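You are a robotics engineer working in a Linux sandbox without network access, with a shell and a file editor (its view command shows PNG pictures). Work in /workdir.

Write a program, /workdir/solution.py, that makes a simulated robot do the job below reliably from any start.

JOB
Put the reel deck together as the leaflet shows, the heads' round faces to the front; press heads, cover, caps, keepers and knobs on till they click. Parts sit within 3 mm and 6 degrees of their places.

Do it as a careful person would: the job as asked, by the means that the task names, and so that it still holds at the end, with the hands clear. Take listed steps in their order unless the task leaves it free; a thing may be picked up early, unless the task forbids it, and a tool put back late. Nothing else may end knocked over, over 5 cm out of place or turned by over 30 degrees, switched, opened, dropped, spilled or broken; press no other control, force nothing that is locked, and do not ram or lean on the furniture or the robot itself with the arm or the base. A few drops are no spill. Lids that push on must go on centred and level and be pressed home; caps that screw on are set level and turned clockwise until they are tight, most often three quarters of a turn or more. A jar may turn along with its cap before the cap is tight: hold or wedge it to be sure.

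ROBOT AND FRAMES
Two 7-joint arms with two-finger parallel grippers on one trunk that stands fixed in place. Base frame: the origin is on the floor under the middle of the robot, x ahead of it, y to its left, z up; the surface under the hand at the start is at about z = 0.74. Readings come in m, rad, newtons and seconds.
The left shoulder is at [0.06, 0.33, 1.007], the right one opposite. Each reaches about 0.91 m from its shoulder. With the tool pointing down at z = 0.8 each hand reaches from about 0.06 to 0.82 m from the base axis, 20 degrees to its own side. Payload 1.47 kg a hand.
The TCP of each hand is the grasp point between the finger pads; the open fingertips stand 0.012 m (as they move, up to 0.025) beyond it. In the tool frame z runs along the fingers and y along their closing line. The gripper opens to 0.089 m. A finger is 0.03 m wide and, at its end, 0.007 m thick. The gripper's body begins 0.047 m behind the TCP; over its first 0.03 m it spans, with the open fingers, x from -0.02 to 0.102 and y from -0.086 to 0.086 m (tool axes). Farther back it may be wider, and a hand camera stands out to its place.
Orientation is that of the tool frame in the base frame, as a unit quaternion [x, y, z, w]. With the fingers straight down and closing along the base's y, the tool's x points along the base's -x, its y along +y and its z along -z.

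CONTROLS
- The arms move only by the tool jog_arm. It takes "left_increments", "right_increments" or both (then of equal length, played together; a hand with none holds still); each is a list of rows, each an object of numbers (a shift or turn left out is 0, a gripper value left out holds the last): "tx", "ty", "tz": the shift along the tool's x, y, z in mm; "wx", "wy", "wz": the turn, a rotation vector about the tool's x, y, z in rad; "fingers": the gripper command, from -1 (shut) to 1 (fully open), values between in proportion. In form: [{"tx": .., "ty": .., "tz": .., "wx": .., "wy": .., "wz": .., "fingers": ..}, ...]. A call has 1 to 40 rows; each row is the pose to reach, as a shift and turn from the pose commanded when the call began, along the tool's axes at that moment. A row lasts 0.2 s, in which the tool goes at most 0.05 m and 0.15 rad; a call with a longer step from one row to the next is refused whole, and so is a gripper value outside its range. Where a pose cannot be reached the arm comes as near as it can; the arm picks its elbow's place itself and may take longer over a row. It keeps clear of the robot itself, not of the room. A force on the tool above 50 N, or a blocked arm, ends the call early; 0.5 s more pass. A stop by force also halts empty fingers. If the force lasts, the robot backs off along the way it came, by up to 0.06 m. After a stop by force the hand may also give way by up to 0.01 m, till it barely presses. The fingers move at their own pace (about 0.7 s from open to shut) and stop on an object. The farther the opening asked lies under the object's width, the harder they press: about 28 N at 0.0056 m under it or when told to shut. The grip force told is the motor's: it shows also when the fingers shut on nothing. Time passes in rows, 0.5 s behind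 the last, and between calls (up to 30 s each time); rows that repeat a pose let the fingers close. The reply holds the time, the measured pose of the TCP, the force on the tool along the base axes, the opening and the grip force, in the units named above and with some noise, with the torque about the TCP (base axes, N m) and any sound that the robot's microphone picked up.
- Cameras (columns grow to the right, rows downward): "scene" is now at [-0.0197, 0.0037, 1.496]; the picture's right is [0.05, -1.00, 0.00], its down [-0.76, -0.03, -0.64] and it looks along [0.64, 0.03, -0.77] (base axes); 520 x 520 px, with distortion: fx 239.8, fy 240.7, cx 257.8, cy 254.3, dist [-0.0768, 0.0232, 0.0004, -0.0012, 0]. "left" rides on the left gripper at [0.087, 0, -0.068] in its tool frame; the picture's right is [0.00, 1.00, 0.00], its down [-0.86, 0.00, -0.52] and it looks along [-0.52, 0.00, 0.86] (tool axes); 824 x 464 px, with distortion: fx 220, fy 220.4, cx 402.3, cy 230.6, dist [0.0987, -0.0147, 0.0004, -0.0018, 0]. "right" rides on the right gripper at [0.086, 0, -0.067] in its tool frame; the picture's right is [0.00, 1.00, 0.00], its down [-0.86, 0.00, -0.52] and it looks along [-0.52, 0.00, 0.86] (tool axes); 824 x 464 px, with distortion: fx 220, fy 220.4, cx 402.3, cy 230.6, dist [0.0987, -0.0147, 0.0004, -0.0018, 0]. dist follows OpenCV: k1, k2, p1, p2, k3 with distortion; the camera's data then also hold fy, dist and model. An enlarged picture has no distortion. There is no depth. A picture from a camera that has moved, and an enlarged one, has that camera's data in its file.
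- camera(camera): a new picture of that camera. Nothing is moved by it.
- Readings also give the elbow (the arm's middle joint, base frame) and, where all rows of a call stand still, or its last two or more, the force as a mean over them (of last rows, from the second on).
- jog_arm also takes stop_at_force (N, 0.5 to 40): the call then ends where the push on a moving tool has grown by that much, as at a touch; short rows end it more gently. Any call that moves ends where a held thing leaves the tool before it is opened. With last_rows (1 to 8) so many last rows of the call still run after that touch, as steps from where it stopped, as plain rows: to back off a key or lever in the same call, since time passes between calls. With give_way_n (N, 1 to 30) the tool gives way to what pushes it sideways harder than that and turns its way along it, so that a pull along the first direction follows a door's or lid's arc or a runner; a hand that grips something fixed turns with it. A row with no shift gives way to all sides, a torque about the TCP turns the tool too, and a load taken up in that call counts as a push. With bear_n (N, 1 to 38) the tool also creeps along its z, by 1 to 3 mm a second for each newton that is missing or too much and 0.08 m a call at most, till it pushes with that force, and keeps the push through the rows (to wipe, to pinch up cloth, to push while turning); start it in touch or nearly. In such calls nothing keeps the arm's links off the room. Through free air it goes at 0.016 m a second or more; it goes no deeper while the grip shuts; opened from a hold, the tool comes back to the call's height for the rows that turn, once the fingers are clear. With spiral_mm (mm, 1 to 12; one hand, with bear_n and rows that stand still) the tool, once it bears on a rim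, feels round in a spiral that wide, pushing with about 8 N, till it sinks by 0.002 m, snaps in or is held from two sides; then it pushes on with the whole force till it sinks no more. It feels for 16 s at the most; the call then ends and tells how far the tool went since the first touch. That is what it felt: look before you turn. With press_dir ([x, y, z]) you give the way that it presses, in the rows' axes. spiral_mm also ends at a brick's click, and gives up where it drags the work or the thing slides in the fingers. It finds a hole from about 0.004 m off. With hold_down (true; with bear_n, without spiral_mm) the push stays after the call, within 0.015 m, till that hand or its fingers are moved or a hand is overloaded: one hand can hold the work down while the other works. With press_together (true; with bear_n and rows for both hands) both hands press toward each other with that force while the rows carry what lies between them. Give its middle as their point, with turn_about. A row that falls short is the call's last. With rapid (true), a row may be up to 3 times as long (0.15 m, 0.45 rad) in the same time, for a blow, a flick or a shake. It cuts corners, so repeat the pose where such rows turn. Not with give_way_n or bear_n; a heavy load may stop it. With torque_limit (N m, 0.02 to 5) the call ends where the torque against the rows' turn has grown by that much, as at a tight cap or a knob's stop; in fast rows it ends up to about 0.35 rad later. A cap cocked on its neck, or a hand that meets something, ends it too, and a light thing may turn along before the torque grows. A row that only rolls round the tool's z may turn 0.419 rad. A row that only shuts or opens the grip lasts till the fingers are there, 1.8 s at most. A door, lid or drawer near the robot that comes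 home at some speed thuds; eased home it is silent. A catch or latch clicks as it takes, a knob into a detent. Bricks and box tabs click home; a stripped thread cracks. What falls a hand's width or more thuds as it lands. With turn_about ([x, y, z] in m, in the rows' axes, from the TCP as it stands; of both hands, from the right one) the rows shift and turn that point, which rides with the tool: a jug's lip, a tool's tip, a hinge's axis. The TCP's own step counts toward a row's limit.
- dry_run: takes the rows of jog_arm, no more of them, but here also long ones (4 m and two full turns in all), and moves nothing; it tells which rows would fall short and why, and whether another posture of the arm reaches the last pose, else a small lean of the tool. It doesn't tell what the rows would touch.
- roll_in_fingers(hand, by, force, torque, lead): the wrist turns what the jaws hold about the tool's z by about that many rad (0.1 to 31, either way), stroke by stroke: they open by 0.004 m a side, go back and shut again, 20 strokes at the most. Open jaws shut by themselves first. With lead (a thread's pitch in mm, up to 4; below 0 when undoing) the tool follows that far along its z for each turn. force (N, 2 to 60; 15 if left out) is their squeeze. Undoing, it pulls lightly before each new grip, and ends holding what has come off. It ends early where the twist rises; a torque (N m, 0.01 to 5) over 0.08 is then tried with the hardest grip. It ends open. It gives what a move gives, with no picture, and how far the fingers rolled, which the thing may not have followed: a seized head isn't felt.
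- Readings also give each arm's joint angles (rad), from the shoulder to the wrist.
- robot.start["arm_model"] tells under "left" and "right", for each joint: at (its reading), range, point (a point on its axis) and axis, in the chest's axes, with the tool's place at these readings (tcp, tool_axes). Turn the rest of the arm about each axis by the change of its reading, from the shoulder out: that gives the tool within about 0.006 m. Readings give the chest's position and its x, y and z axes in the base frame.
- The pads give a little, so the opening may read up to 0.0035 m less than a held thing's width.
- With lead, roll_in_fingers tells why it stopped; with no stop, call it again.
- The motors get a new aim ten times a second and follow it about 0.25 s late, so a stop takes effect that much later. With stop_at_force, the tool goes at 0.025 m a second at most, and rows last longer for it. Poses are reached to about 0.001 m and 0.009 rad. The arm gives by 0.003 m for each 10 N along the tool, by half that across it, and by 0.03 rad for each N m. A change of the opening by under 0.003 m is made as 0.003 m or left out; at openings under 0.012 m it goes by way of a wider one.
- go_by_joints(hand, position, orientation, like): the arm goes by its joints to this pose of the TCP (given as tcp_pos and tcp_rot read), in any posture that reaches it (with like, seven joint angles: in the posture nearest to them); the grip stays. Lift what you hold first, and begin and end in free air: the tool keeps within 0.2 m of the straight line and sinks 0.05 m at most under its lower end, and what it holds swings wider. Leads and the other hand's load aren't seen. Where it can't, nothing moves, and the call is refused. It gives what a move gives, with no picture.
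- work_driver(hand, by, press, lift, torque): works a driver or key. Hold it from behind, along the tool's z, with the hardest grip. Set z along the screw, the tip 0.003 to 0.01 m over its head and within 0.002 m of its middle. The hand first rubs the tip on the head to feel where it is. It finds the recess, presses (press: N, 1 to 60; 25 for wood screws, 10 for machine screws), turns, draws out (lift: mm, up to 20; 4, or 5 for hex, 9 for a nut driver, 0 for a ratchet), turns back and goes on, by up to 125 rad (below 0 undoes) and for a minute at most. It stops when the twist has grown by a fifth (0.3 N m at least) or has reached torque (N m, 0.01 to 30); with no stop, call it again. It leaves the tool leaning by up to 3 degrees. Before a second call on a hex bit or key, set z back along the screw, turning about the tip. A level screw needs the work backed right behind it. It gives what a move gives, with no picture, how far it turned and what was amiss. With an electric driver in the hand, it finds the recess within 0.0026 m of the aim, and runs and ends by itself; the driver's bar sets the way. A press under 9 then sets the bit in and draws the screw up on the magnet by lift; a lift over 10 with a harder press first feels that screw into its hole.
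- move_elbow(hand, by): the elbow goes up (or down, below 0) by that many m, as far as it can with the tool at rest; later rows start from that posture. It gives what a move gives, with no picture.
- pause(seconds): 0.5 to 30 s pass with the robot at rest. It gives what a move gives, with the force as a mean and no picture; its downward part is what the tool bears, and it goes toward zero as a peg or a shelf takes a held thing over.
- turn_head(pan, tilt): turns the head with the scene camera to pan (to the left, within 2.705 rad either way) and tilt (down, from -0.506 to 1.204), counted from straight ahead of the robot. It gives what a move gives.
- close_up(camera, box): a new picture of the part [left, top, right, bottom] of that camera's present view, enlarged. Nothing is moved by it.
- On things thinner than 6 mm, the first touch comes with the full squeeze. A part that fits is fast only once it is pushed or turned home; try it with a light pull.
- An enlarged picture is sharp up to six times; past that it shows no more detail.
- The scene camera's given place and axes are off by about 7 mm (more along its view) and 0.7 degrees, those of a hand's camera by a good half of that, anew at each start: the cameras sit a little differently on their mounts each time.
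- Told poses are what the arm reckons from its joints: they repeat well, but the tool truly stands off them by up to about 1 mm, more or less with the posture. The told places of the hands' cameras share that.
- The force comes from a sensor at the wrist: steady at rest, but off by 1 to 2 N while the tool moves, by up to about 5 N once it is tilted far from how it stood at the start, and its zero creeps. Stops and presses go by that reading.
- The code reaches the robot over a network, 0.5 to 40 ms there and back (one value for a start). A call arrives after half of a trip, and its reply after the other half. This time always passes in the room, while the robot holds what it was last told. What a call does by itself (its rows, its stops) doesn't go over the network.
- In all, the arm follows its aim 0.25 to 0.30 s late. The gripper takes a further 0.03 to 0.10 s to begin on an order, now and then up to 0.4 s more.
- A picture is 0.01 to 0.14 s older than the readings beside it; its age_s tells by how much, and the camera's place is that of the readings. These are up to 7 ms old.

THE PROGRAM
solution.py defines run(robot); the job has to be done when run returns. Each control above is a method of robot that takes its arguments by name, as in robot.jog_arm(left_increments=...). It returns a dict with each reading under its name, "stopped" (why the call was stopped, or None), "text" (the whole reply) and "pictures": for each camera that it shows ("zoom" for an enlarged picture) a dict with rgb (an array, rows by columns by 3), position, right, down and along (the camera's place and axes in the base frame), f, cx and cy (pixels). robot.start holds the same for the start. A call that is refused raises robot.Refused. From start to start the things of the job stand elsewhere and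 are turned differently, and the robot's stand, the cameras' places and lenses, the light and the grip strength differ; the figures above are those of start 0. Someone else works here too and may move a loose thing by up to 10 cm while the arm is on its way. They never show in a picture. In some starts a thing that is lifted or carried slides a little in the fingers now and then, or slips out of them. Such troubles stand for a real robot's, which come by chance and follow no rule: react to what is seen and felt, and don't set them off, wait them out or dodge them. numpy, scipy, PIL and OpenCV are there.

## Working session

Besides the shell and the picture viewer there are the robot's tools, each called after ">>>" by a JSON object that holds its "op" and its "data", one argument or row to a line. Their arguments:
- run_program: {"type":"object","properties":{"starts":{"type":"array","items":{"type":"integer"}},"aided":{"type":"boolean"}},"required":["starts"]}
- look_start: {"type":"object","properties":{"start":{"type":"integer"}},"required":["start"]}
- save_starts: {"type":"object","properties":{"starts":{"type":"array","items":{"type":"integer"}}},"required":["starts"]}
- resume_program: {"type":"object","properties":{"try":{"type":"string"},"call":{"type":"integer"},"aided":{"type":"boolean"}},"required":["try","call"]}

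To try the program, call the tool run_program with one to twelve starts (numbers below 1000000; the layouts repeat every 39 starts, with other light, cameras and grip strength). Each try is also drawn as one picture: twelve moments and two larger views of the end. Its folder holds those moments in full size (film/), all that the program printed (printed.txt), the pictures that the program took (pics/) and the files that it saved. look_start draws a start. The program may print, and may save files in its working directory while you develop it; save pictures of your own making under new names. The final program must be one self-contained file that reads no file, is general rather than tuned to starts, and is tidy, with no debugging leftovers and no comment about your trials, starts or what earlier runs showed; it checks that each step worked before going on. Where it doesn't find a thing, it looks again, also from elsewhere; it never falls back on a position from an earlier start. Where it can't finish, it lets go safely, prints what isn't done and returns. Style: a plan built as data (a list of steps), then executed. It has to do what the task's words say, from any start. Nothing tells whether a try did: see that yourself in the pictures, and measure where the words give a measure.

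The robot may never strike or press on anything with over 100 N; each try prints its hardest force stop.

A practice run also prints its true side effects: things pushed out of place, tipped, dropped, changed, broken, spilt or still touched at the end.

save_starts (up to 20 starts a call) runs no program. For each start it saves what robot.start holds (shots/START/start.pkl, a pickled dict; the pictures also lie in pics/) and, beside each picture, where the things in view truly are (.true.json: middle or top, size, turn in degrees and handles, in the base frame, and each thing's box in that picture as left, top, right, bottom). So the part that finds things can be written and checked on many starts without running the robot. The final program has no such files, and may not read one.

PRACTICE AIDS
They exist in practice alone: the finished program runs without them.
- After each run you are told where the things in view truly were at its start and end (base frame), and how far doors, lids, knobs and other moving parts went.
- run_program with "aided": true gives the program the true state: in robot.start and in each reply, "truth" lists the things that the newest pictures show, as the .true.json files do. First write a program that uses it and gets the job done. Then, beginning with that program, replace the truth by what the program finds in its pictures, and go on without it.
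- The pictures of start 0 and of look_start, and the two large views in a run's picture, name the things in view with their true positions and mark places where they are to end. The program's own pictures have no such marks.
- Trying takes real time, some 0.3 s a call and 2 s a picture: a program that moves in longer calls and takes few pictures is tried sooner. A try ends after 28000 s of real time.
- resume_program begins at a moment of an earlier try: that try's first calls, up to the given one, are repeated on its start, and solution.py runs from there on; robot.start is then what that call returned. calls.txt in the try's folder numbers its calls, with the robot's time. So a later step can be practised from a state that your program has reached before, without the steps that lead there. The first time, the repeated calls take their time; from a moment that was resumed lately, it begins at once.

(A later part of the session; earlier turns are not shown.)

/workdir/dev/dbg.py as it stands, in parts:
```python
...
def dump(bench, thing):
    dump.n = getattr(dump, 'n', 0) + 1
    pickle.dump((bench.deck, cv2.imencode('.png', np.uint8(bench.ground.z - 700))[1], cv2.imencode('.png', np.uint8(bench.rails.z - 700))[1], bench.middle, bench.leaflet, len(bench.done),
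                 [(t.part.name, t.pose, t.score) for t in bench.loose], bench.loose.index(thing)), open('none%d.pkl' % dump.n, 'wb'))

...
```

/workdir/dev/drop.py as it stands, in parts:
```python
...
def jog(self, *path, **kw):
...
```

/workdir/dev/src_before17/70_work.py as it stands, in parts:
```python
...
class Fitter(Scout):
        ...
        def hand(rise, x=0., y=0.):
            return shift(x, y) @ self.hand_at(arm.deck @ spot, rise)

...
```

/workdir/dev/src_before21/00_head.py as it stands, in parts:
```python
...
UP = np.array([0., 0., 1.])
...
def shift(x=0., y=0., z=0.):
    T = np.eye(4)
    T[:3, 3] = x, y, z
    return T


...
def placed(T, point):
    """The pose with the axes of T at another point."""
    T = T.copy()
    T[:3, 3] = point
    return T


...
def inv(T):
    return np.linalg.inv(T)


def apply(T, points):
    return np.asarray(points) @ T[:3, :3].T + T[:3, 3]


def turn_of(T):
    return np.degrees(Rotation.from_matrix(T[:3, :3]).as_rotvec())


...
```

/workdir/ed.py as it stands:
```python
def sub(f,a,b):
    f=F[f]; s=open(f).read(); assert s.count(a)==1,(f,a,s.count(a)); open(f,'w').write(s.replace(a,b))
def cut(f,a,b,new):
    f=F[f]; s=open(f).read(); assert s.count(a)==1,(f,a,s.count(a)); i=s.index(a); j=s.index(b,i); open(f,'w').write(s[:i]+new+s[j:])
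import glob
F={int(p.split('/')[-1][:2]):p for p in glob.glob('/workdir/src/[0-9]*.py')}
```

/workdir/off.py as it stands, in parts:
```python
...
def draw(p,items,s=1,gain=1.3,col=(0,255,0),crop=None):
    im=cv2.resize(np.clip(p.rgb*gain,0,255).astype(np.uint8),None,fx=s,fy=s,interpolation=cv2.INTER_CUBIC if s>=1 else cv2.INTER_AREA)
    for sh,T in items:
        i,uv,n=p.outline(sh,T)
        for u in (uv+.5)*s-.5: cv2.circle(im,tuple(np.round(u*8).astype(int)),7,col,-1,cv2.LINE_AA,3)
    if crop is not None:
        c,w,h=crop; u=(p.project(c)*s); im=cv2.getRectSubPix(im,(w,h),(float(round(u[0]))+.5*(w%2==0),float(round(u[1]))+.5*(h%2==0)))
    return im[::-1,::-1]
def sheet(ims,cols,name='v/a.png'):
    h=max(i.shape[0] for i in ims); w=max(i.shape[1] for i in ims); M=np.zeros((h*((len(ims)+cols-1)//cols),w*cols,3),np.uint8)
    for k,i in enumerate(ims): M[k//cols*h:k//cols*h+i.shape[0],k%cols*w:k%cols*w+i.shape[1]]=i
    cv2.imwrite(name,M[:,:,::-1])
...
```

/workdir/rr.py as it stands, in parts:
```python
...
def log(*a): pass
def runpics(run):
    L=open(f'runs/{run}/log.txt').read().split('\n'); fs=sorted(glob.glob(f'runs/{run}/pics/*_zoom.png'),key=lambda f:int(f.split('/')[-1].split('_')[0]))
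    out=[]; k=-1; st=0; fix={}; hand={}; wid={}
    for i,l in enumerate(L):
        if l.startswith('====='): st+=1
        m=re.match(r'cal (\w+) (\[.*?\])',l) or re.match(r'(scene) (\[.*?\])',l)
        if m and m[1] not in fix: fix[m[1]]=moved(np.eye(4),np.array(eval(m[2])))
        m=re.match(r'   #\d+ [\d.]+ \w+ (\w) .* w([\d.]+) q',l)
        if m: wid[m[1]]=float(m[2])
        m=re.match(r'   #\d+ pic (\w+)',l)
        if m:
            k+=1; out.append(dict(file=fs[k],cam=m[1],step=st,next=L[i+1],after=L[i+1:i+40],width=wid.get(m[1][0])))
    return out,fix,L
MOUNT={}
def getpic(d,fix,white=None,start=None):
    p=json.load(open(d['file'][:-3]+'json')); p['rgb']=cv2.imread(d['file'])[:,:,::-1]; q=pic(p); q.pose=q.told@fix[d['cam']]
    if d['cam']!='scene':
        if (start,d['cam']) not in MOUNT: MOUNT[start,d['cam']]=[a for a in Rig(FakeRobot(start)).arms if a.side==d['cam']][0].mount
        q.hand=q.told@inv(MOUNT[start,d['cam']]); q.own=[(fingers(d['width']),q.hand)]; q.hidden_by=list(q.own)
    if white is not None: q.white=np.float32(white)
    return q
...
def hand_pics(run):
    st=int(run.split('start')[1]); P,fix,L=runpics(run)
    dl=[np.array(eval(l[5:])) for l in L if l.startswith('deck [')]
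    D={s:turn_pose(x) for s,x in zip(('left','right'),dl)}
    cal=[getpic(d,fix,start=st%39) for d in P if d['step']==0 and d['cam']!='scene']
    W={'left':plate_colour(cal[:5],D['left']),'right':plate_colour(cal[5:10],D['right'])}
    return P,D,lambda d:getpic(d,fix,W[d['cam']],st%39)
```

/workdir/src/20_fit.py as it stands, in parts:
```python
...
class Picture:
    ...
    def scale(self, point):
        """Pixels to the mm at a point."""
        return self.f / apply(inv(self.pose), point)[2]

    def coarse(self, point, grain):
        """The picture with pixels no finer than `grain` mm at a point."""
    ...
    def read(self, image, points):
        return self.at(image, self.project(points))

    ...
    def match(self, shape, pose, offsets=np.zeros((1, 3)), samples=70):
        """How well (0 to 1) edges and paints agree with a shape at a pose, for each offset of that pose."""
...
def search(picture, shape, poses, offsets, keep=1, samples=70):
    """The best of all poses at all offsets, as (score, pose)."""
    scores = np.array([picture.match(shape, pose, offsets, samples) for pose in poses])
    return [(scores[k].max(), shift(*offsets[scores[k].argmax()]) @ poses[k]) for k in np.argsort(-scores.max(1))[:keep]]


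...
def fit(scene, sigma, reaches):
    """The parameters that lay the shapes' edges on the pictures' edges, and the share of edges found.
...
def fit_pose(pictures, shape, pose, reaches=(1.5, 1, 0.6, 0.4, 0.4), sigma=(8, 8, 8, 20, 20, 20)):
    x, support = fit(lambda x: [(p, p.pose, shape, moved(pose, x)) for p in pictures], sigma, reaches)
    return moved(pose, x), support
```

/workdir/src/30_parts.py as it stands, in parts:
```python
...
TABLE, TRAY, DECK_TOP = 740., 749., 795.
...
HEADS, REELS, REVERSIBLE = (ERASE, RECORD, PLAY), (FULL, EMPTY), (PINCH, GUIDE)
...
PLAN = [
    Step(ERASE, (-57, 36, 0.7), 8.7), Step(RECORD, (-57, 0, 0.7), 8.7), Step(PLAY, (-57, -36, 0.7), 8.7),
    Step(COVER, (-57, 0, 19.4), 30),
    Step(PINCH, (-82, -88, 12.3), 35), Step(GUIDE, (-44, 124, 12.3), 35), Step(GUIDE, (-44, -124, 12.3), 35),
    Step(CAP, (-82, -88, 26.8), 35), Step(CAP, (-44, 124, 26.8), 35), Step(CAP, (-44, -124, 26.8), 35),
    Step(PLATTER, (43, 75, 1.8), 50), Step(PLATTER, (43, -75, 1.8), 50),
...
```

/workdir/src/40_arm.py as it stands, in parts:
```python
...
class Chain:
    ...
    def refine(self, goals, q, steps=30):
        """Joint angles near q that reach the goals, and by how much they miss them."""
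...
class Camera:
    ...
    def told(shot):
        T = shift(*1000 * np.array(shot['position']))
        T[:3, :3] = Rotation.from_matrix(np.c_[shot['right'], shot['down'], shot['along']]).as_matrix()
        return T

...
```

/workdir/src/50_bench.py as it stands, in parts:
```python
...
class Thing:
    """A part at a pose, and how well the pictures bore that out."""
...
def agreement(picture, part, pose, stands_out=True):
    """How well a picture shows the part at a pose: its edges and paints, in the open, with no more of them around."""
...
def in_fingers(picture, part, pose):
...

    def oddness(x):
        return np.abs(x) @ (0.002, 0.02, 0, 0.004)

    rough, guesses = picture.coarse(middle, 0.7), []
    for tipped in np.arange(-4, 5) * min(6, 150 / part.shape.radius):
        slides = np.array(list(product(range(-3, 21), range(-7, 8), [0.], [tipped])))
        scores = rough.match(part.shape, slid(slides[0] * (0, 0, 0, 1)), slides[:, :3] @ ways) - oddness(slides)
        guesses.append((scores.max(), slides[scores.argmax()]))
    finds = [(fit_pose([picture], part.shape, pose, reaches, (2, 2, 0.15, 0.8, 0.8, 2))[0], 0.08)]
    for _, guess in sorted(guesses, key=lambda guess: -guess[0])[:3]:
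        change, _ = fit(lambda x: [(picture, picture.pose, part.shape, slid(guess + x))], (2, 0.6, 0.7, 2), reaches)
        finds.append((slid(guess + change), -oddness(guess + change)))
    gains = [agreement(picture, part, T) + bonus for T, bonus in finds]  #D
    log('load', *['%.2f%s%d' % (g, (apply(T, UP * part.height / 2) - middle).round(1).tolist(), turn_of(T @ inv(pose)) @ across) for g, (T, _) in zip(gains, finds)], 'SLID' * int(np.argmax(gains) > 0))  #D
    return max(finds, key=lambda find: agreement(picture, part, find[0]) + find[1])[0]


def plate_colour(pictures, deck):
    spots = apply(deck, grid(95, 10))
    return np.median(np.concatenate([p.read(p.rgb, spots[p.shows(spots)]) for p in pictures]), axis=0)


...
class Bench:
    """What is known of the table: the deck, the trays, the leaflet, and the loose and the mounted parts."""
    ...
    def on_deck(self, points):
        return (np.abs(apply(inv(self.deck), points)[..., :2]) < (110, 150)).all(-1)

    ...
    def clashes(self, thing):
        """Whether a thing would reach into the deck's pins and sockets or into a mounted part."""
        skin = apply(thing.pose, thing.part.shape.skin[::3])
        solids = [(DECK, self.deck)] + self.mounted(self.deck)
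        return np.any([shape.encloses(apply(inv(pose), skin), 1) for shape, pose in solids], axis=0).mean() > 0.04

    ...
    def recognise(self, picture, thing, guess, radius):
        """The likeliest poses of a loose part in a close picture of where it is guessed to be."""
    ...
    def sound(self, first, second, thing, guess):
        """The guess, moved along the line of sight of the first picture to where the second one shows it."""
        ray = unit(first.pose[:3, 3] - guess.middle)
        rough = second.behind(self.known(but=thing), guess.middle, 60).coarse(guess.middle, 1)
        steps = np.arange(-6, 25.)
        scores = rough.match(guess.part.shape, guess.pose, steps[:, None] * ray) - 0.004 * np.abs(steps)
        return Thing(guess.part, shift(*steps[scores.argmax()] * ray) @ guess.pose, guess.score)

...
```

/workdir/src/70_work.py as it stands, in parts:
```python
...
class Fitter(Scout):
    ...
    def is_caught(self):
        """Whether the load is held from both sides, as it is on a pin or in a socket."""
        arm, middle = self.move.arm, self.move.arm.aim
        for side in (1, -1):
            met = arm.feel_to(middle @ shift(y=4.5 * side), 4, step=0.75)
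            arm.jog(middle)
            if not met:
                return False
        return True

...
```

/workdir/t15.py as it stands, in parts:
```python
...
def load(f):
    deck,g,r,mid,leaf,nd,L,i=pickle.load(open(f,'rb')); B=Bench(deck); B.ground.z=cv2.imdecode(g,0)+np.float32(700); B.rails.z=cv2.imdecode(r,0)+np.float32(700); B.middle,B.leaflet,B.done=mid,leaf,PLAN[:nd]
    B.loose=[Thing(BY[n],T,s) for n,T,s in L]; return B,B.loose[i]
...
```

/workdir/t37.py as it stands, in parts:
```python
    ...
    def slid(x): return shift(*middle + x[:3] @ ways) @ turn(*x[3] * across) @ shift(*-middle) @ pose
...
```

```bash
cd /workdir && cat > t38.py <<'E'
import pickle,numpy as np,sys
np.set_printoptions(precision=1,suppress=True,linewidth=200)
R=pickle.load(open('hA.pkl','rb'))+pickle.load(open('hB.pkl','rb')); print(len(R))
def show(r):
    o=r['out']; far=[c for c in o[1:] if np.linalg.norm(c[0][:3]-o[0][0][:3])>2.2]
    far=sorted(far,key=lambda c:-(c[1]+.6*c[2]))[:2]
    print(r['run'],r['step'],r['part'],'T',r['true'],'| %.2f/%.2f'%o[0][1:3],o[0][0][:2],*['| %.2f/%.2f %s'%(c[1],c[2],c[0][[0,1,3]]) for c in far],r['foot'][:1])
for r in R:
    o=r['out']; far=[c for c in o[1:] if np.linalg.norm(c[0][:3]-o[0][0][:3])>2.2]
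    if far and max(c[1]+.6*c[2] for c in far)>o[0][1]+.6*o[0][2]-0.0: show(r)
E
python t38.py | cut -c1-210
```

```text
230
017_start2 1 erase head T None | 0.14/0.20 [-0.  -0.2] | 0.41/0.38 [ -3.1 -13.8   0.7] | 0.31/0.20 [16.1  2.9  5.7] ['foot [-0.19, 0.09, 7.41]']
017_start2 2 record head T None | 0.25/0.32 [-0.  -0.2] | 0.24/0.35 [ 4.2 -2.9 -0. ] | 0.27/0.28 [-3.2 -0.  12.3] ['foot [-0.06, 2.01, 13.68]']
017_start2 2 record head T None | 0.23/0.30 [-0.  -0.5] | 0.27/0.40 [ 4.  -2.6  0.6] | 0.28/0.33 [-3.5 -0.2 12.5] ['foot [0.32, 2.21, 13.87]']
017_start2 2 record head T None | 0.25/0.34 [ 0.  -0.1] | 0.25/0.38 [ 2.9 -1.7  0.6] | 0.27/0.26 [-3.3 -0.  12.5] ['foot [0.32, 2.21, 13.87]']
017_start4 1 erase head T None | 0.16/0.18 [-0.  -0.4] | 0.48/0.39 [ -3.  -13.8   6.4] | 0.44/0.36 [ -2.3 -14.1  12.2] ['foot [0.47, -0.31, 9.39]']
017_start4 2 record head T None | 0.00/0.08 [0.  0.5] | 0.27/0.44 [ -1.2 -12.5  12.1] | 0.25/0.35 [  0.3 -14.1 -12.6] ['foot [0.36, -0.19, 8.34]']
017_start4 3 play head T None | 0.00/0.11 [0. 0.] | 0.30/0.38 [ -3.1 -12.9  12.2] | 0.31/0.34 [ -2.8 -13.7   6.3] ['foot [0.46, -0.17, 8.34]']
017_start4 4 head cover T None | 0.10/0.06 [-0.  -0.1] | 0.11/0.06 [-3.3  0.5  1.9] | 0.11/0.06 [-3.3  0.3  0.1] ['foot [0.3, -0.04, 11.41]']
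017_start4 5 pinch roller T None | 0.26/0.08 [0.  1.2] | 0.65/0.74 [12.4 -7.9  0.2] | 0.65/0.70 [ 14.2 -10.   -0.9] ['foot [0.37, 0.28, -0.41]']
017_start4 6 guide roller T None | 0.22/0.14 [0.  0.1] | 0.48/0.29 [17.  -5.2 -5.8] | 0.47/0.28 [16.  -4.2 -0.1] ['foot [0.53, 0.2, 22.32]']
017_start4 7 guide roller T None | 0.18/0.13 [-0.  -0.2] | 0.50/0.37 [14.3 -0.9  0. ] | 0.46/0.32 [9.9 3.9 5.7] ['foot [0.72, -0.06, 22.52]']
017_start4 8 roller cap T None | 0.14/0.02 [0.  0.1] | 0.50/0.25 [12.8  2.8 -6.1] | 0.41/0.32 [18.6 -1.8 11.9] ['foot [0.62, -0.04, 8.01]']
017_start4 9 roller cap T None | 0.22/0.12 [-0.  -0.1] | 0.42/0.20 [ 9.2  3.1 11.9] | 0.40/0.18 [ 9.7  3.4 -0. ] ['foot [-0.59, 0.12, 1.11]']
017_start4 10 roller cap T None | 0.27/0.09 [0.  0.3] | 0.38/0.18 [ 3.3 -1.9 -0. ] | 0.38/0.18 [-3.4  4.8 -6. ] ['foot [0.08, -0.42, 0.8]']
017_start4 11 reel platter T None | 0.10/0.12 [0.  0.5] | 0.39/0.11 [16.3  2.  11.5] | 0.37/0.09 [19.4  3.1 16.8] ['foot [0.09, 0.0, 48.18]']
017_start4 12 reel platter T None | 0.16/0.16 [-0.  -0.5] | 0.41/0.20 [18.8 -0.1 22.1] | 0.40/0.18 [15.   2.7 22.7] ['foot [-0.29, 0.19, 48.23]']
017_start4 13 full reel T None | 0.18/0.06 [0.  0.5] | 0.43/0.24 [19.  -1.1 -7. ] | 0.42/0.24 [19.  -0.9 -9.7] ['foot [-0.41, -0.33, 35.06]']
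017_start4 14 empty reel T None | 0.20/0.05 [-0.  -0.3] | 0.42/0.28 [18.1 -0.1 -6.9] | 0.42/0.29 [18.1  0.3 -4.7] []
017_start4 14 empty reel T None | 0.18/0.06 [-0.   0.2] | 0.46/0.27 [17.1  0.2 -7.1] | 0.45/0.28 [20.1  0.3 -2.3] ['foot [0.1, -0.72, 3.25]']
017_start4 15 reel keeper T None | 0.26/0.10 [0.  0.1] | 0.51/0.19 [12.2 -2.7 -0.1] | 0.49/0.22 [  4.5   4.5 -18.1] ['foot [-0.25, -0.45, 1.0]']
017_start4 16 reel keeper T None | 0.14/0.03 [-0.  -0.1] | 0.47/0.27 [  4.7   3.8 -24. ] | 0.39/0.24 [ 8.  -0.1 -6. ] ['foot [-0.26, 0.07, 10.51]']
017_start4 17 black knob T None | 0.19/0.09 [-0. -0.] | 0.44/0.43 [  8.5  -0.5 -12.3] | 0.44/0.38 [ 5.1  1.9 12.3] ['foot [0.04, -0.44, 11.63]']
017_start4 18 black knob T None | 0.17/0.05 [0.  0.3] | 0.52/0.48 [ 6.   2.3 12.3] | 0.48/0.51 [7.1 1.5 6. ] ['foot [-0.17, -0.6, 11.31]']
017_start9 1 erase head T None | 0.13/0.10 [-0.  -0.7] | 0.39/0.30 [19.7  0.   6.4] | 0.37/0.27 [ -2.5 -13.7   6. ] ['foot [-0.99, 0.41, 6.61]']
017_start9 2 record head T None | 0.01/0.11 [ 0.  -0.6] | 0.31/0.34 [ 0.9 -9.9 12. ] | 0.31/0.31 [-2.9 -8.1  5.8] ['foot [-0.81, 0.74, 7.49]']
017_start9 3 play head T None | 0.02/0.12 [-0.  -0.3] | 0.33/0.43 [  0.  -14.3   0.5] | 0.40/0.32 [ -3.3 -11.1   6.2] ['foot [-1.07, 0.13, 7.27]']
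017_start9 5 pinch roller T None | 0.26/0.10 [0.  1.2] | 0.62/0.75 [13.1 -9.  -0.4] | 0.59/0.64 [11.1 -6.5  1. ] ['foot [0.31, 0.14, 21.38]']
017_start9 6 guide roller T None | 0.33/0.14 [0.  0.3] | 0.60/0.64 [13.4  0.9 -0.4] | 0.61/0.50 [14.   0.5  5.4] ['foot [0.35, 0.07, -0.59]']
017_start9 7 guide roller T None | 0.35/0.11 [0.  0.1] | 0.52/0.57 [14.6 -0.3 -0.3] | 0.51/0.48 [14.2  0.3  5.7] ['foot [-0.44, -0.41, -0.22]']
017_start9 8 roller cap T None | 0.27/0.10 [0.  0.4] | 0.45/0.40 [11.1  4.3 12.1] | 0.43/0.37 [13.8  2.  -6.1] ['foot [0.04, 0.52, 0.81]']
017_start9 9 roller cap T None | 0.06/0.00 [0. 0.] | 0.40/0.32 [14.   3.1 -6.1] | 0.40/0.30 [13.9  3.1  0. ] ['foot [0.26, 0.36, 0.91]']
017_start9 10 roller cap T None | 0.25/0.07 [0.  0.2] | 0.36/0.33 [13.2 13.   5.9] | 0.34/0.26 [17.  10.   6.2] ['foot [0.38, 0.23, 0.79]']
017_start9 13 full reel T None | 0.19/0.03 [-0.  -0.3] | 0.42/0.34 [19.2  1.9 -4.3] | 0.41/0.34 [19.3  2.2 -2.5] ['foot [0.28, 0.18, 33.34]']
017_start9 14 empty reel T None | 0.28/0.10 [ 0.  -0.2] | 0.47/0.29 [20.1 -2.7 -7.6] | 0.42/0.24 [ 8.9 -3.1 -9.8] ['foot [-0.07, -0.59, 33.77]']
017_start9 15 reel keeper T None | 0.19/0.05 [-0.  -0.6] | 0.42/0.29 [ 10.1   3.1 -18.1] | 0.40/0.25 [ 8.6  2.9 -6. ] ['foot [0.32, 0.07, 1.12]']
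017_start9 16 reel keeper T None | 0.23/0.03 [ 0. -0.] | 0.53/0.39 [  5.4   4.9 -18.1] | 0.54/0.32 [  9.6   1.8 -18.1] ['foot [0.36, 0.28, 11.61]']
017_start9 17 black knob T None | 0.15/0.11 [-0.  -0.7] | 0.44/0.60 [ 7.4  2.9 11.4] | 0.40/0.51 [7.2 3.  6. ] ['foot [0.09, 0.06, 1.03]']
017_start9 18 black knob T None | 0.18/0.07 [ 0. -0.] | 0.49/0.59 [  8.    1.4 -12. ] | 0.51/0.53 [ 6.6  2.5 11.9] ['foot [0.33, 0.17, 11.73]']
018_start12 4 head cover T None | 0.64/0.34 [-0.   0.5] | 0.69/0.46 [ 4.9 -2.9  1. ] | 0.67/0.38 [ 5.3 -2.1  1.6] ['foot [0.51, 0.15, 14.79]']
018_start12 15 reel keeper T [-0.8 -1.   0.7] | 0.55/0.41 [-0.  -0.7] | 0.61/0.42 [ 2.1 -3.  -6.1] | 0.60/0.37 [ 5.  -6.1  0. ] ['foot [-0.57, -0.39, 10.01]']
018_start13 4 head cover T None | 0.66/0.34 [-0.  -0.1] | 0.77/0.49 [ 3.2 -0.4  2.6] | 0.69/0.31 [ 4.1 -0.2  6.7] ['foot [-0.15, -0.79, 14.61]']
018_start13 4 head cover T None | 0.52/0.31 [-0.  -0.6] | 0.71/0.27 [5.1 0.2 8.5] | 0.65/0.33 [ 4.4 -0.9  6.3] []
018_start13 4 head cover T None | 0.67/0.48 [-0.  0.] | 0.71/0.57 [ 0.8 -6.   3.1] | 0.72/0.54 [-4.1 -6.6 -3.9] ['foot [0.42, 0.35, 12.35]']
018_start2 1 erase head T [0.2 2.5 0.8] | 0.62/0.42 [0.  0.6] | 0.57/0.65 [-2.   4.1  4.9] | 0.53/0.52 [2.6 0.4 6.2] ['foot [-0.41, -0.55, 7.68]']
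018_start2 4 head cover T None | 0.53/0.33 [-0.  -0.1] | 0.73/0.50 [ 1.5 14.4 -0.8] | 0.72/0.47 [ 0.1 14.3 -1.3] ['foot [0.63, 0.46, 9.41]']
018_start2 4 head cover T None | 0.57/0.40 [-0. -0.] | 0.80/0.59 [-0.4 14.5  0.3] | 0.79/0.60 [-0.4 14.5  0.3] ['foot [0.55, 0.41, 8.52]']
018_start2 4 head cover T None | 0.58/0.42 [-0.  0.] | 0.81/0.60 [-0.  14.6 -0.5] | 0.80/0.60 [-0.  14.6 -0.6] ['foot [0.58, 0.34, 8.42]']
018_start2 7 guide roller T [-0.4  1.7  0.8] | 0.14/0.61 [-0.  0.] | 0.42/0.34 [ 16.7  -5.4 -12.4] | 0.38/0.34 [ 12.6  -3.7 -12.2] ['foot [-0.1, -0.14, -0.94]']
018_start2 8 roller cap T [ 0.4 -2.1  0.7] | 0.54/0.24 [-0.  -1.2] | 0.62/0.47 [-3.2  3.8  0.7] | 0.61/0.40 [-3.   4.   5.7] ['foot [0.66, -0.13, 2.18]']
018_start2 15 reel keeper T [-0.4 -0.8  0.9] | 0.61/0.43 [-0.  -0.4] | 0.65/0.38 [ 4.3 -2.7 -0. ] | 0.58/0.40 [-2.9  1.2 -5.9] ['foot [0.47, -0.61, 10.4]']
018_start2 16 reel keeper T [-0.2  0.7  1.1] | 0.62/0.42 [-0.  -0.8] | 0.67/0.46 [ 9.1 -3.7  6. ] | 0.64/0.46 [13.  -5.1 12. ] ['foot [0.02, -0.46, 1.11]']
018_start2 17 black knob T [-0.6  1.3  0.8] | 0.63/0.58 [-0.  -0.8] | 0.62/0.73 [-1.9  1.1  0.4] | 0.56/0.57 [-2.5  2.  -6.4] ['foot [-0.04, 0.12, 10.92]']
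018_start23 1 erase head T [0.2 1.1 0.9] | 0.62/0.51 [0.  0.8] | 0.66/0.69 [ 2.3 -1.1  0.9] | 0.56/0.58 [-1.7  4.1  4.8] ['foot [0.59, 0.11, 7.99]']
018_start23 2 record head T None | 0.52/0.51 [-0.  -0.2] | 0.54/0.51 [ 3.5 -3.9 -0.4] | 0.48/0.40 [-2.3  3.9  5.7] ['foot [0.67, 0.49, 6.85]']
018_start23 3 play head T None | 0.34/0.16 [-0.  -0.1] | 0.61/0.59 [ 4.2 -0.7  0.3] | 0.55/0.45 [ 7.  -4.2 -0.6] ['foot [0.32, 0.31, 5.41]']
018_start23 4 head cover T None | 0.58/0.34 [0.  0.4] | 0.76/0.56 [4.  0.4 0.8] | 0.77/0.49 [4.2 1.1 1.2] ['foot [0.28, 0.71, 9.32]']
018_start23 6 guide roller T [-0.2  3.4 -0.3] | 0.22/0.36 [0.  1.3] | 0.41/0.27 [ 14.6  -2.5 -18.3] | 0.41/0.26 [ 18.2  -4.7 -18. ] ['foot [0.71, 0.09, 0.48]']
018_start23 7 guide roller T [-0.4  2.4 -1. ] | 0.32/0.24 [0. 0.] | 0.42/0.33 [ -0.4   3.  -17.9] | 0.42/0.31 [ 11.8  -3.2 -24.2] ['foot [0.14, -0.4, 22.5]']
018_start23 15 reel keeper T [-0.5  2.5 -1.2] | 0.51/0.49 [0.  1.4] | 0.55/0.48 [ 2.7 -1.4  0.1] | 0.53/0.43 [  1.3  -0.3 -11.7] ['foot [0.6, 1.05, 9.79]']
018_start23 16 reel keeper T [ 0.5  1.3 -0.3] | 0.51/0.42 [0.  0.9] | 0.54/0.49 [ 2.3 -1.7 -6.2] | 0.55/0.36 [ 5.1 -4.8  0.1] ['foot [0.84, -0.05, 1.29]']
018_start23 17 black knob T [-0.3  3.  -0.9] | 0.45/0.36 [-0.   0.4] | 0.56/0.72 [-1.6  2.   0.2] | 0.52/0.50 [ 4.7 -0.6 -5.9] ['foot [-0.2, 0.32, -0.91]']
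019_start1 11 reel platter T [ 0.5 -0.2 -0.6] | 0.70/0.45 [ 0. -0.] | 0.71/0.54 [ 1.5 -2.  -0.7] | 0.65/0.39 [-0.8  3.   5.2] ['foot [0.42, -0.45, 32.9]']
019_start1 15 reel keeper T [-0.2  0.2  0.5] | 0.46/0.48 [0.  0.4] | 0.51/0.43 [ 2.4 -2.   0.1] | 0.48/0.40 [  3.3  -3.5 -11.9] ['foot [0.83, 0.65, 5.1]']
019_start13 6 guide roller T [ 0.6 -1.9  0.4] | 0.37/0.45 [-0.  -0.7] | 0.47/0.37 [ -2.1   2.8 -24.4] | 0.45/0.30 [ -1.1   1.8 -18. ] ['foot [-0.18, -0.41, 21.3]']
019_start13 15 reel keeper T [ 0.  -0.3  0.5] | 0.57/0.38 [0.  0.4] | 0.63/0.50 [ 1.9 -1.2  0.1] | 0.59/0.46 [ 7.1 -5.5  0.3] ['foot [0.15, -0.68, 10.7]']
019_start13 16 reel keeper T [-0.2  0.9  2.3] | 0.45/0.46 [-0.  -0.3] | 0.47/0.52 [ 7.7 -9.7 -5.6] | 0.48/0.45 [ 2.4 -3.2 -0.1] ['foot [-0.28, -0.02, 10.2]']
019_start15 1 erase head T [-0.5  1.6 -1.2] | 0.62/0.58 [0.  1.9] | 0.63/0.69 [2.2 0.1 0.2] | 0.59/0.55 [-2.2  3.9  0.3] ['foot [1.05, 0.07, 7.19]']
019_start15 2 record head T None | 0.54/0.47 [0. 0.] | 0.58/0.56 [ 2.  -1.7  0.3] | 0.51/0.47 [-2.1  1.9 -0. ] ['foot [0.77, -0.33, 8.81]']
019_start15 3 play head T None | 0.32/0.14 [0.  0.6] | 0.67/0.63 [ 3.6 -0.6  1.1] | 0.56/0.40 [10.2 -5.   5.4] ['foot [1.03, -0.12, 5.31]']
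019_start15 4 head cover T None | 0.63/0.36 [-0.   0.2] | 0.85/0.60 [3.2 1.2 0.8] | 0.84/0.60 [3.2 1.3 0.8] ['foot [-0.12, 0.76, 11.35]']
019_start15 15 reel keeper T [0.3 0.4 0. ] | 0.40/0.24 [0. 1.] | 0.52/0.45 [  1.6  -0.9 -23.9] | 0.46/0.46 [ 4.2 -7.2 -0.5] ['foot [0.37, 0.13, 1.49]']
021_start48 4 head cover T None | 0.65/0.34 [-0. -0.] | 0.85/0.65 [ 2.5 -1.4  0.1] | 0.83/0.62 [ 2.4 -1.  -0. ] ['foot [0.85, -0.35, 1.71]']
021_start48 10 roller cap T [ 0.5  2.  -0.4] | 0.38/0.42 [-0. -1.] | 0.53/0.18 [ 18.3  -8.7 -24.2] | 0.52/0.14 [ 15.9  -7.  -17.9] ['foot [0.82, 0.36, 0.99]']
021_start48 12 reel platter T [4.9 0.4 0.2] | 0.49/0.31 [0.  0.1] | 0.66/0.67 [ 4.9 -1.8 -0.4] | 0.64/0.61 [ 3.3 -0.9  0.8] ['foot [0.16, -0.17, -0.56]']
021_start48 15 reel keeper T [-0.4  1.5 -0.9] | 0.45/0.45 [-0.  -0.6] | 0.47/0.48 [ 1.6 -2.3  0.2] | 0.48/0.41 [  2.9  -4.5 -11.9] ['foot [1.15, 0.07, 9.7]']
021_start48 16 reel keeper T [-0.9  2.3 -1.2] | 0.34/0.26 [ 0.  -0.3] | 0.52/0.37 [ 3.1 -5.1 -0. ] | 0.49/0.35 [ 2.2 -3.8 -6. ] ['foot [0.29, 0.67, 3.99]']
021_start53 1 erase head T [-0.5 -1.9 -0.4] | 0.34/0.23 [-0.  -0.6] | 0.62/0.58 [-3.5 -1.9 -0.1] | 0.64/0.54 [ 1.  -5.8 -0.1] ['foot [0.06, 0.16, 7.57]']
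021_start53 2 record head T None | 0.26/0.21 [-0.  -0.3] | 0.50/0.54 [-1.9 -2.1  0.7] | 0.46/0.52 [ 1.5 -6.1 -0.4] ['foot [-0.64, 0.1, 8.91]']
021_start53 3 play head T None | 0.32/0.20 [ 0.  -0.2] | 0.63/0.68 [-0.3 -4.8  0.4] | 0.55/0.44 [ 4.1 -9.  -0.1] ['foot [-0.59, 0.13, 7.64]']
021_start53 4 head cover T None | 0.69/0.38 [0.  0.3] | 0.74/0.52 [-2.8 -0.5 -3.4] | 0.59/0.49 [ 0.5 -4.6 -3.5] ['foot [-0.51, 0.48, 11.83]']
021_start53 12 reel platter T [-0.6 -0.9 -0.8] | 0.44/0.18 [-0.  -1.1] | 0.74/0.61 [-2.1 -1.8  0. ] | 0.69/0.45 [-3.   0.2  5. ] ['foot [-0.07, 0.24, 47.82]']
021_start53 14 empty reel T [ 0.6 -2.2  0.4] | 0.26/0.04 [ 0.  -0.4] | 0.72/0.48 [-1.4 -3.6 -0. ] | 0.71/0.44 [-1.8 -3.  -0.4] ['foot [-0.44, -0.21, 35.21]']
021_start53 15 reel keeper T [-0.1 -1.8  1. ] | 0.49/0.44 [0. 1.] | 0.56/0.39 [ 2.6 -1.3 -5.9] | 0.53/0.41 [ 3.6 -3.  -0.4] ['foot [-0.29, -0.16, 11.4]']
021_start53 16 reel keeper T [ 0.1 -2.3  0.4] | 0.25/0.16 [-0.  -0.5] | 0.52/0.55 [-2.1 -2.2 -5.9] | 0.49/0.46 [  4.6 -10.3  -5.6] ['foot [0.12, -0.26, 11.91]']
021_start62 1 erase head T [ 2.   2.8 -1.6] | 0.38/0.29 [0.  0.3] | 0.63/0.52 [ 4.7  0.1 -0.4] | 0.62/0.47 [ 0.2  4.  -0.6] ['foot [0.95, 1.05, 4.37]']
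021_start62 2 record head T None | 0.56/0.56 [0.  0.1] | 0.57/0.61 [ 1.7 -1.4  0.3] | 0.51/0.46 [-2.   1.9  0.1] ['foot [0.66, 0.24, 5.58]']
021_start62 3 play head T None | 0.51/0.40 [0.  1.2] | 0.58/0.63 [3.3 0.2 0.6] | 0.62/0.44 [  3.1  -5.  -24. ] ['foot [1.13, 0.47, 7.71]']
022_start43 1 erase head T [ 0.3 -1.   1.7] | 0.69/0.42 [-0.  -1.4] | 0.68/0.50 [ 2.  -4.1  0.1] | 0.64/0.37 [ 6.  -8.1  0.1] ['foot [1.22, -0.03, 7.68]']
022_start59 1 erase head T [11.5 -8.1  0.4] | 0.36/0.22 [-0.  -0.9] | 0.63/0.51 [ 14.2 -10.6  -0.2] | 0.58/0.41 [10.4 -7.   0.7] ['foot [0.26, 0.5, 17.34]']
```

```bash
cd /workdir && python - <<'E'
s=open('rr.py').read()
s=s.replace("""        if m: wid[m[1]]=float(m[2])
""","""        if m: wid[m[1]]=float(m[2]); hand[m[1]]=np.array(eval(re.search(r'\\[.*?\\]',l)[0]))
""").replace("width=wid.get(m[1][0])))","width=wid.get(m[1][0]),pos=hand.get(m[1][0])))")
s=s.replace("q.hand=q.told@inv(MOUNT[start,d['cam']]);","q.hand=placed(q.told@inv(MOUNT[start,d['cam']]),d['pos']);")
open('rr.py','w').write(s)
E
A=$(ls runs | grep -E '^01[89]_'); B=$(ls runs | grep -E '^02[12]_'); export OMP_NUM_THREADS=1 OPENBLAS_NUM_THREADS=1; python t37.py hA.pkl $A 2>&1 | tail -5 & python t37.py hB.pkl $B 2>&1 | tail -5; wait
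cat > t38.py <<'E'
import pickle,numpy as np,sys
np.set_printoptions(precision=1,suppress=True,linewidth=200)
R=pickle.load(open('hA.pkl','rb'))+pickle.load(open('hB.pkl','rb')); print(len(R))
for r in R:
    o=r['out']; m=lambda c:c[1]+.6*c[2]
    odd=lambda x:np.abs(x)@(.003,.005,0,.005)+.03*max(-x[0],0)
    c=max(o[1:],key=lambda c:m(c)-odd(c[0])); g=m(c)-odd(c[0])-m(o[0])
    if g>0.07 and np.linalg.norm(c[0][:2]-o[0][0][:2])>1.5: print(r['run'][:3],r['run'][9:],r['part'][:9],'T',r['true'] if r['true'] is None else r['true'][:2],'g%.2f'%g,o[0][0][1].round(1),c[0][[0,1,3]],[f[f.index('['):] for f in r['foot']][:1])
E
python t38.py
```

```text
185
018 12 erase hea T [ 0.2 -1.2] g0.15 -1.1 [ 3.1 -4.8  0.2] ['[-0.91, 0.71, 8.21]']
018 12 record he T None g0.07 -1.3 [ 2.1 -3.9  0.4] ['[-0.89, 0.62, 8.64]']
018 12 head cove T None g0.21 0.2 [ 1.5 -1.8  3.2] ['[0.51, 0.15, 14.79]']
018 13 head cove T None g0.34 0.2 [ 1.7 -0.5  3.6] ['[-0.15, -0.79, 14.61]']
018 13 head cove T None g0.36 -0.3 [ 6.3 -2.2  5.9] []
018 2 erase hea T [0.2 2.5] g0.09 -0.9 [ 2.3 -2.9  0.5] ['[-0.41, -0.55, 7.68]']
018 2 head cove T None g0.32 0.0 [-0.8 14.3  0.4] ['[0.63, 0.46, 9.41]']
018 2 head cove T None g0.28 0.2 [-0.5 14.5 -0.1] ['[0.55, 0.41, 8.52]']
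018 2 head cove T None g0.36 0.0 [-0.5 14.5 -0.8] ['[0.58, 0.34, 8.42]']
018 2 reel keep T [-0.2  0.7] g0.08 -0.8 [ 3.7 -2.8  0.1] ['[0.02, -0.46, 1.11]']
018 23 play head T None g0.50 -0.4 [ 6.2 -4.1 -0.1] ['[0.32, 0.31, 5.41]']
018 23 head cove T None g0.20 0.2 [ 2.7  0.2 -0.9] ['[0.28, 0.71, 9.32]']
018 23 reel keep T [0.5 1.3] g0.12 -0.7 [ 1.6 -2.8  0.1] ['[0.84, -0.05, 1.29]']
019 1 head cove T None g0.11 -0.5 [ 0.6 -2.2 -2. ] ['[0.32, -0.43, 10.4]']
019 1 reel keep T [-0.2  0.2] g0.10 -1.0 [ 2.1 -3.   0.4] ['[0.83, 0.65, 5.1]']
019 13 head cove T None g0.14 -0.1 [-0.8  1.8  0.3] ['[-0.1, -0.71, 9.62]']
019 13 reel keep T [ 0.  -0.3] g0.11 -0.1 [ 1.6 -1.2  0. ] ['[0.15, -0.68, 10.7]']
019 15 head cove T None g0.12 0.5 [ 4.7 -0.  -0.4] ['[-0.12, 0.76, 11.35]']
019 20 head cove T None g0.10 -0.0 [-0.4 -1.5  0.6] ['[0.68, 0.21, 10.7]']
021 48 head cove T None g0.31 -0.0 [ 2.5  2.1 -0.1] ['[0.85, -0.35, 1.71]']
021 48 reel plat T [4.9 0.4] g0.53 1.5 [ 5.5  0.5 -0.4] ['[0.16, -0.17, -0.56]']
021 53 record he T None g0.09 -0.0 [ 1.4 -1.   0.2] ['[-0.64, 0.1, 8.91]']
021 62 erase hea T [2.  2.8] g0.24 -0.2 [3.2 1.1 0.4] ['[0.95, 1.05, 4.37]']
021 62 play head T None g0.11 0.2 [ 3.4 -1.   1.1] ['[1.13, 0.47, 7.71]']
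022 59 erase hea T [11.5 -8.1] g0.31 0.2 [13.7 -8.9 -0.3] ['[0.26, 0.5, 17.34]']
```

```bash
cd /workdir && cp -r src dev/src_before23 && python - <<'E'
exec(open('ed.py').read())
cut(50,"    def oddness(x):","def plate_colour",'''    def oddness(x):
        return np.abs(x) @ (0.003, 0, 0, 0.005) + 0.03 * (np.minimum(np.abs(x[..., 1]), 2.7) - np.minimum(x[..., 0], 0))

    rough, guesses = picture.coarse(middle, 0.7), []
    for tipped in np.arange(-4, 5) * min(6, 150 / part.shape.radius):
        slides = np.array(list(product(range(-3, 21), range(-15, 16), [0.], [tipped])))
        scores = rough.match(part.shape, slid(slides[0] * (0, 0, 0, 1)), slides[:, :3] @ ways) - oddness(slides) / 2
        for _ in range(3):
            guesses.append((scores.max(), slides[scores.argmax()]))
            scores[np.abs(slides - guesses[-1][1]).max(1) < 4] = 0
    finds = [(*fit_pose([picture], part.shape, pose, reaches, (2, 2, 0.15, 0.8, 0.8, 2)), 0.11)]
    for _, guess in sorted(guesses, key=lambda guess: -guess[0])[:8]:
        x, support = fit(lambda x: [(picture, picture.pose, part.shape, slid(guess + x))], (2, 0.8, 0.7, 2), reaches)
        finds.append((slid(guess + x), support, -oddness(guess + x)))
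    merits = [agreement(picture, part, found) + 0.6 * support + bonus for found, support, bonus in finds]
    log('load', *['%.2f%s%d' % (merits[k], (apply(finds[k][0], UP * part.height / 2) - middle).round(1).tolist(), turn_of(finds[k][0] @ inv(pose)) @ across) for k in (0, *1 + np.argsort(merits[1:])[:-3:-1])], 'SLID' * int(np.argmax(merits) > 0))  #D
    return finds[np.argmax(merits)][0]


''')
sub(70,"""        arm, middle = self.move.arm, self.move.arm.aim
        for side in (1, -1):""","""        arm, middle = self.move.arm, shift(z=0.8) @ self.move.arm.pose
        arm.jog(middle, rest=1)
        for side in (1, -1):""")
sub(50,"""        skin = apply(thing.pose, thing.part.shape.skin[::3])
        solids""","""        skin = thing.part.shape.skin[::3]
        skin = apply(thing.pose, skin[skin[:, 2] > 8] if thing.part in HEADS else skin)
        solids""")
E
cat > t39.py <<'E'
# replays close studies with a low score
exec(open('rr.py').read())
def studies(run):
    P,D,get=hand_pics(run); seen=[]
    for i,d in enumerate(P):
        if not d['next'].startswith('guesses'): continue
        two=P[i+1]['next'].startswith('study'); l=P[i+1]['next'] if two else d['after'][1]
        if not l.startswith('study'): continue
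        sc=float(l.split()[1]); mid=np.array(eval(re.search(r'\[.*?\]',l)[0])); part=PLAN[d['step']-1].part
        if sc>.70 or sum(p==d['step'] and np.linalg.norm(m-mid)<8 for p,m in seen)>=2: continue
        seen.append((d['step'],mid)); B=Bench(D[d['cam']]); B.done=PLAN[:d['step']-1]; B.ground.z[:]=TRAY if apply(inv(B.deck),mid)[1].__abs__()>185 else TABLE
        yield B,part,[get(x) for x in P[i:i+1+two]],mid,l
if __name__=='__main__':
    R=[]
    for run in sys.argv[2:]:
        for B,part,pics,mid,l in studies(run):
            f=Thing(part,shift(*mid-UP*part.height/2)); B.loose=[f]; rad=max(70,part.shape.radius+25); out=[]
            for k in range(len(pics)):
                g=B.recognise(pics[k],f,f,rad)
                if not g: continue
                if len(pics)>1 and B.on_deck(mid): g=[B.sound(pics[k],pics[1-k],f,x) for x in g]
                r=B.refine(pics,f,g); sup=fit_pose(pics,part.shape,r.pose,(.6,.4,.4),(4,4,5,12,12,12))[1]
                out.append((r.score,sup,r.tilt,B.clashes(r),r.pose))
            if not out: continue
            b=max(out,key=lambda o:o[0]+.6*o[1]); im=[draw(p,[(part.shape,b[4])],150/(part.shape.radius*2.6*p.scale(mid)),crop=(apply(b[4],UP*part.height/2),150,150)) for p in pics]
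            R.append((run,part.name,l,out,np.concatenate(im+im[:1]*(2-len(im)),1)))
    pickle.dump(R,open(sys.argv[1],'wb'))
E
export OMP_NUM_THREADS=1 OPENBLAS_NUM_THREADS=1; (time timeout 560 python t39.py sA.pkl 019_start20 021_start41 021_start48 021_start53 021_start62 ) 2>&1 | tail -5 & (time timeout 560 python t39.py sB.pkl 022_start40 022_start43 022_start59 022_start62 019_start1 019_start13 019_start15) 2>&1 | tail -5; wait
```

```text
real	1m33.546s
user	1m31.564s
sys	0m0.372s
IndexError: list index out of range

real	3m29.538s
user	3m25.575s
sys	0m0.540s
```

```bash
cd /workdir && ls -la s[AB].pkl; sed -i "s/for i,d in enumerate(P):/for i,d in enumerate(P[:-1]):/" t39.py; export OMP_NUM_THREADS=1 OPENBLAS_NUM_THREADS=1; if [ -f sA.pkl ]; then timeout 560 python t39.py sB.pkl 022_start40 022_start43 019_start1 019_start13 2>&1 | tail -5 & timeout 560 python t39.py sC.pkl 022_start59 022_start62 019_start15 2>&1 | tail -5; else timeout 560 python t39.py sA.pkl 019_start20 021_start41 021_start48 2>&1 | tail -5 & timeout 560 python t39.py sC.pkl 021_start53 021_start62 2>&1 | tail -5; fi; wait
cat > t40.py <<'E'
exec(open('off.py').read())
R=sum([pickle.load(open(f,'rb')) for f in sorted(glob.glob('s[ABC].pkl'))],[]); print(len(R)); ims=[]
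R.sort(key=lambda r:-max(o[0]+.6*o[1] for o in r[3]))
for k,(run,name,l,out,im) in enumerate(R):
    b=max(out,key=lambda o:o[0]+.6*o[1]); im=np.ascontiguousarray(cv2.resize(im,None,fx=.8,fy=.8,interpolation=cv2.INTER_AREA)); top=np.zeros((14,im.shape[1],3),np.uint8)
    cv2.putText(top,'%d %s %s %.2f/%.2f%s was%s'%(k,run[9:],name[:3]+name.split()[1][:2],b[0],b[1],'C'*int(b[3]),l.split()[1][1:]),(2,11),0,.4,(255,255,0),1); ims.append(np.r_[top,im])
n=int(sys.argv[1]); sheet(ims[n:n+42],6)
E
python t40.py 20
```

```text
-rw-r--r-- 1 agent agent 3660401 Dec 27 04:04 sA.pkl
60
```

View /workdir/v/a.png

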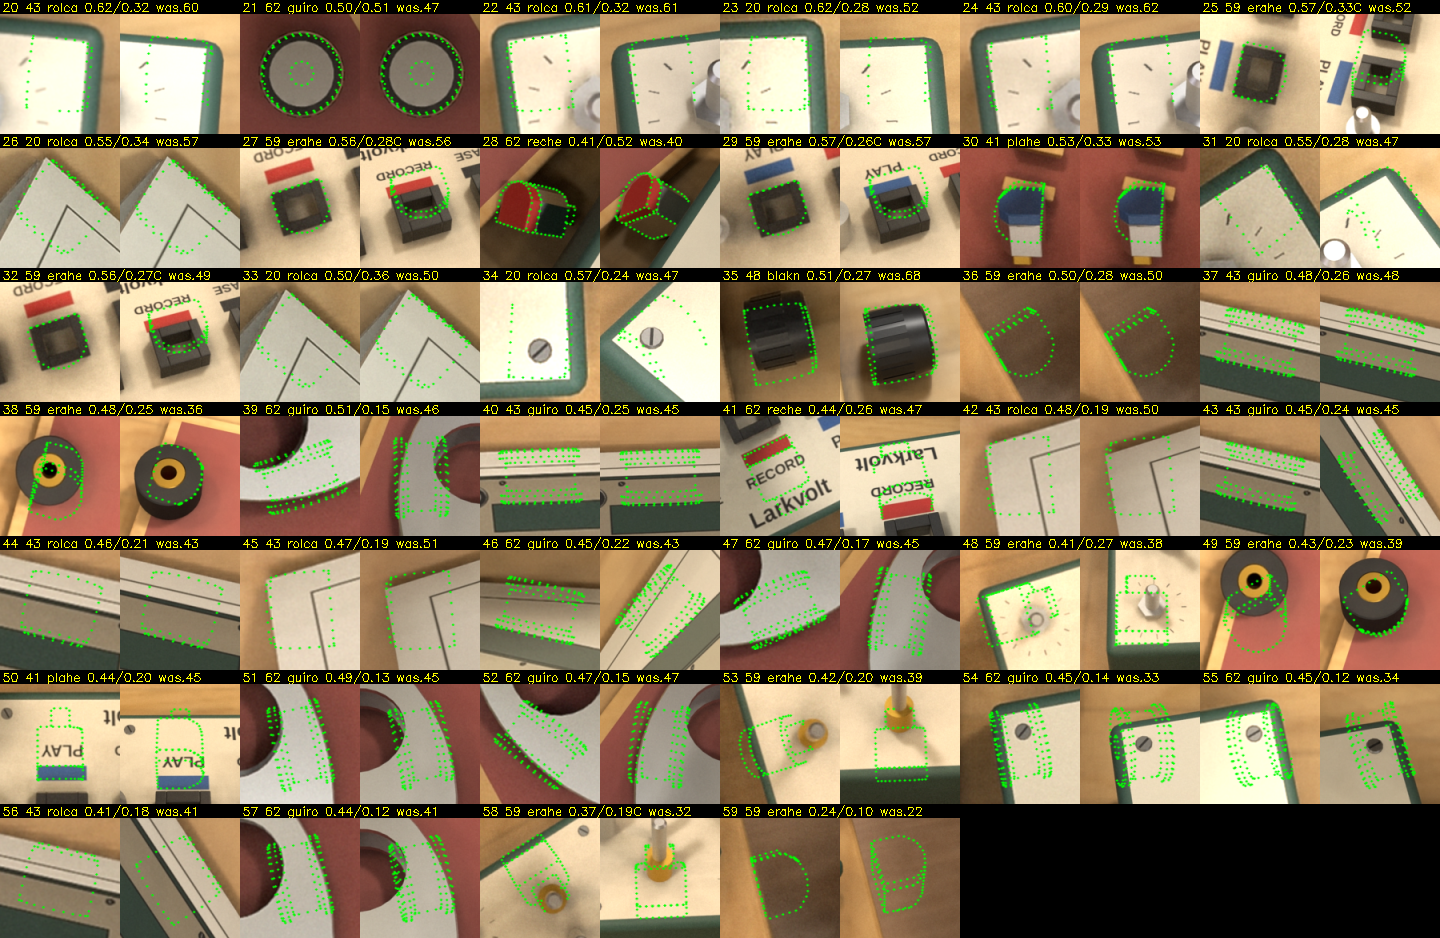

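```bash
cd /workdir && sed -i 's/ims\[n:n+42\]/ims[n:n+int(sys.argv[2])]/' t40.py && python t40.py 0 20
```

```text
60
```

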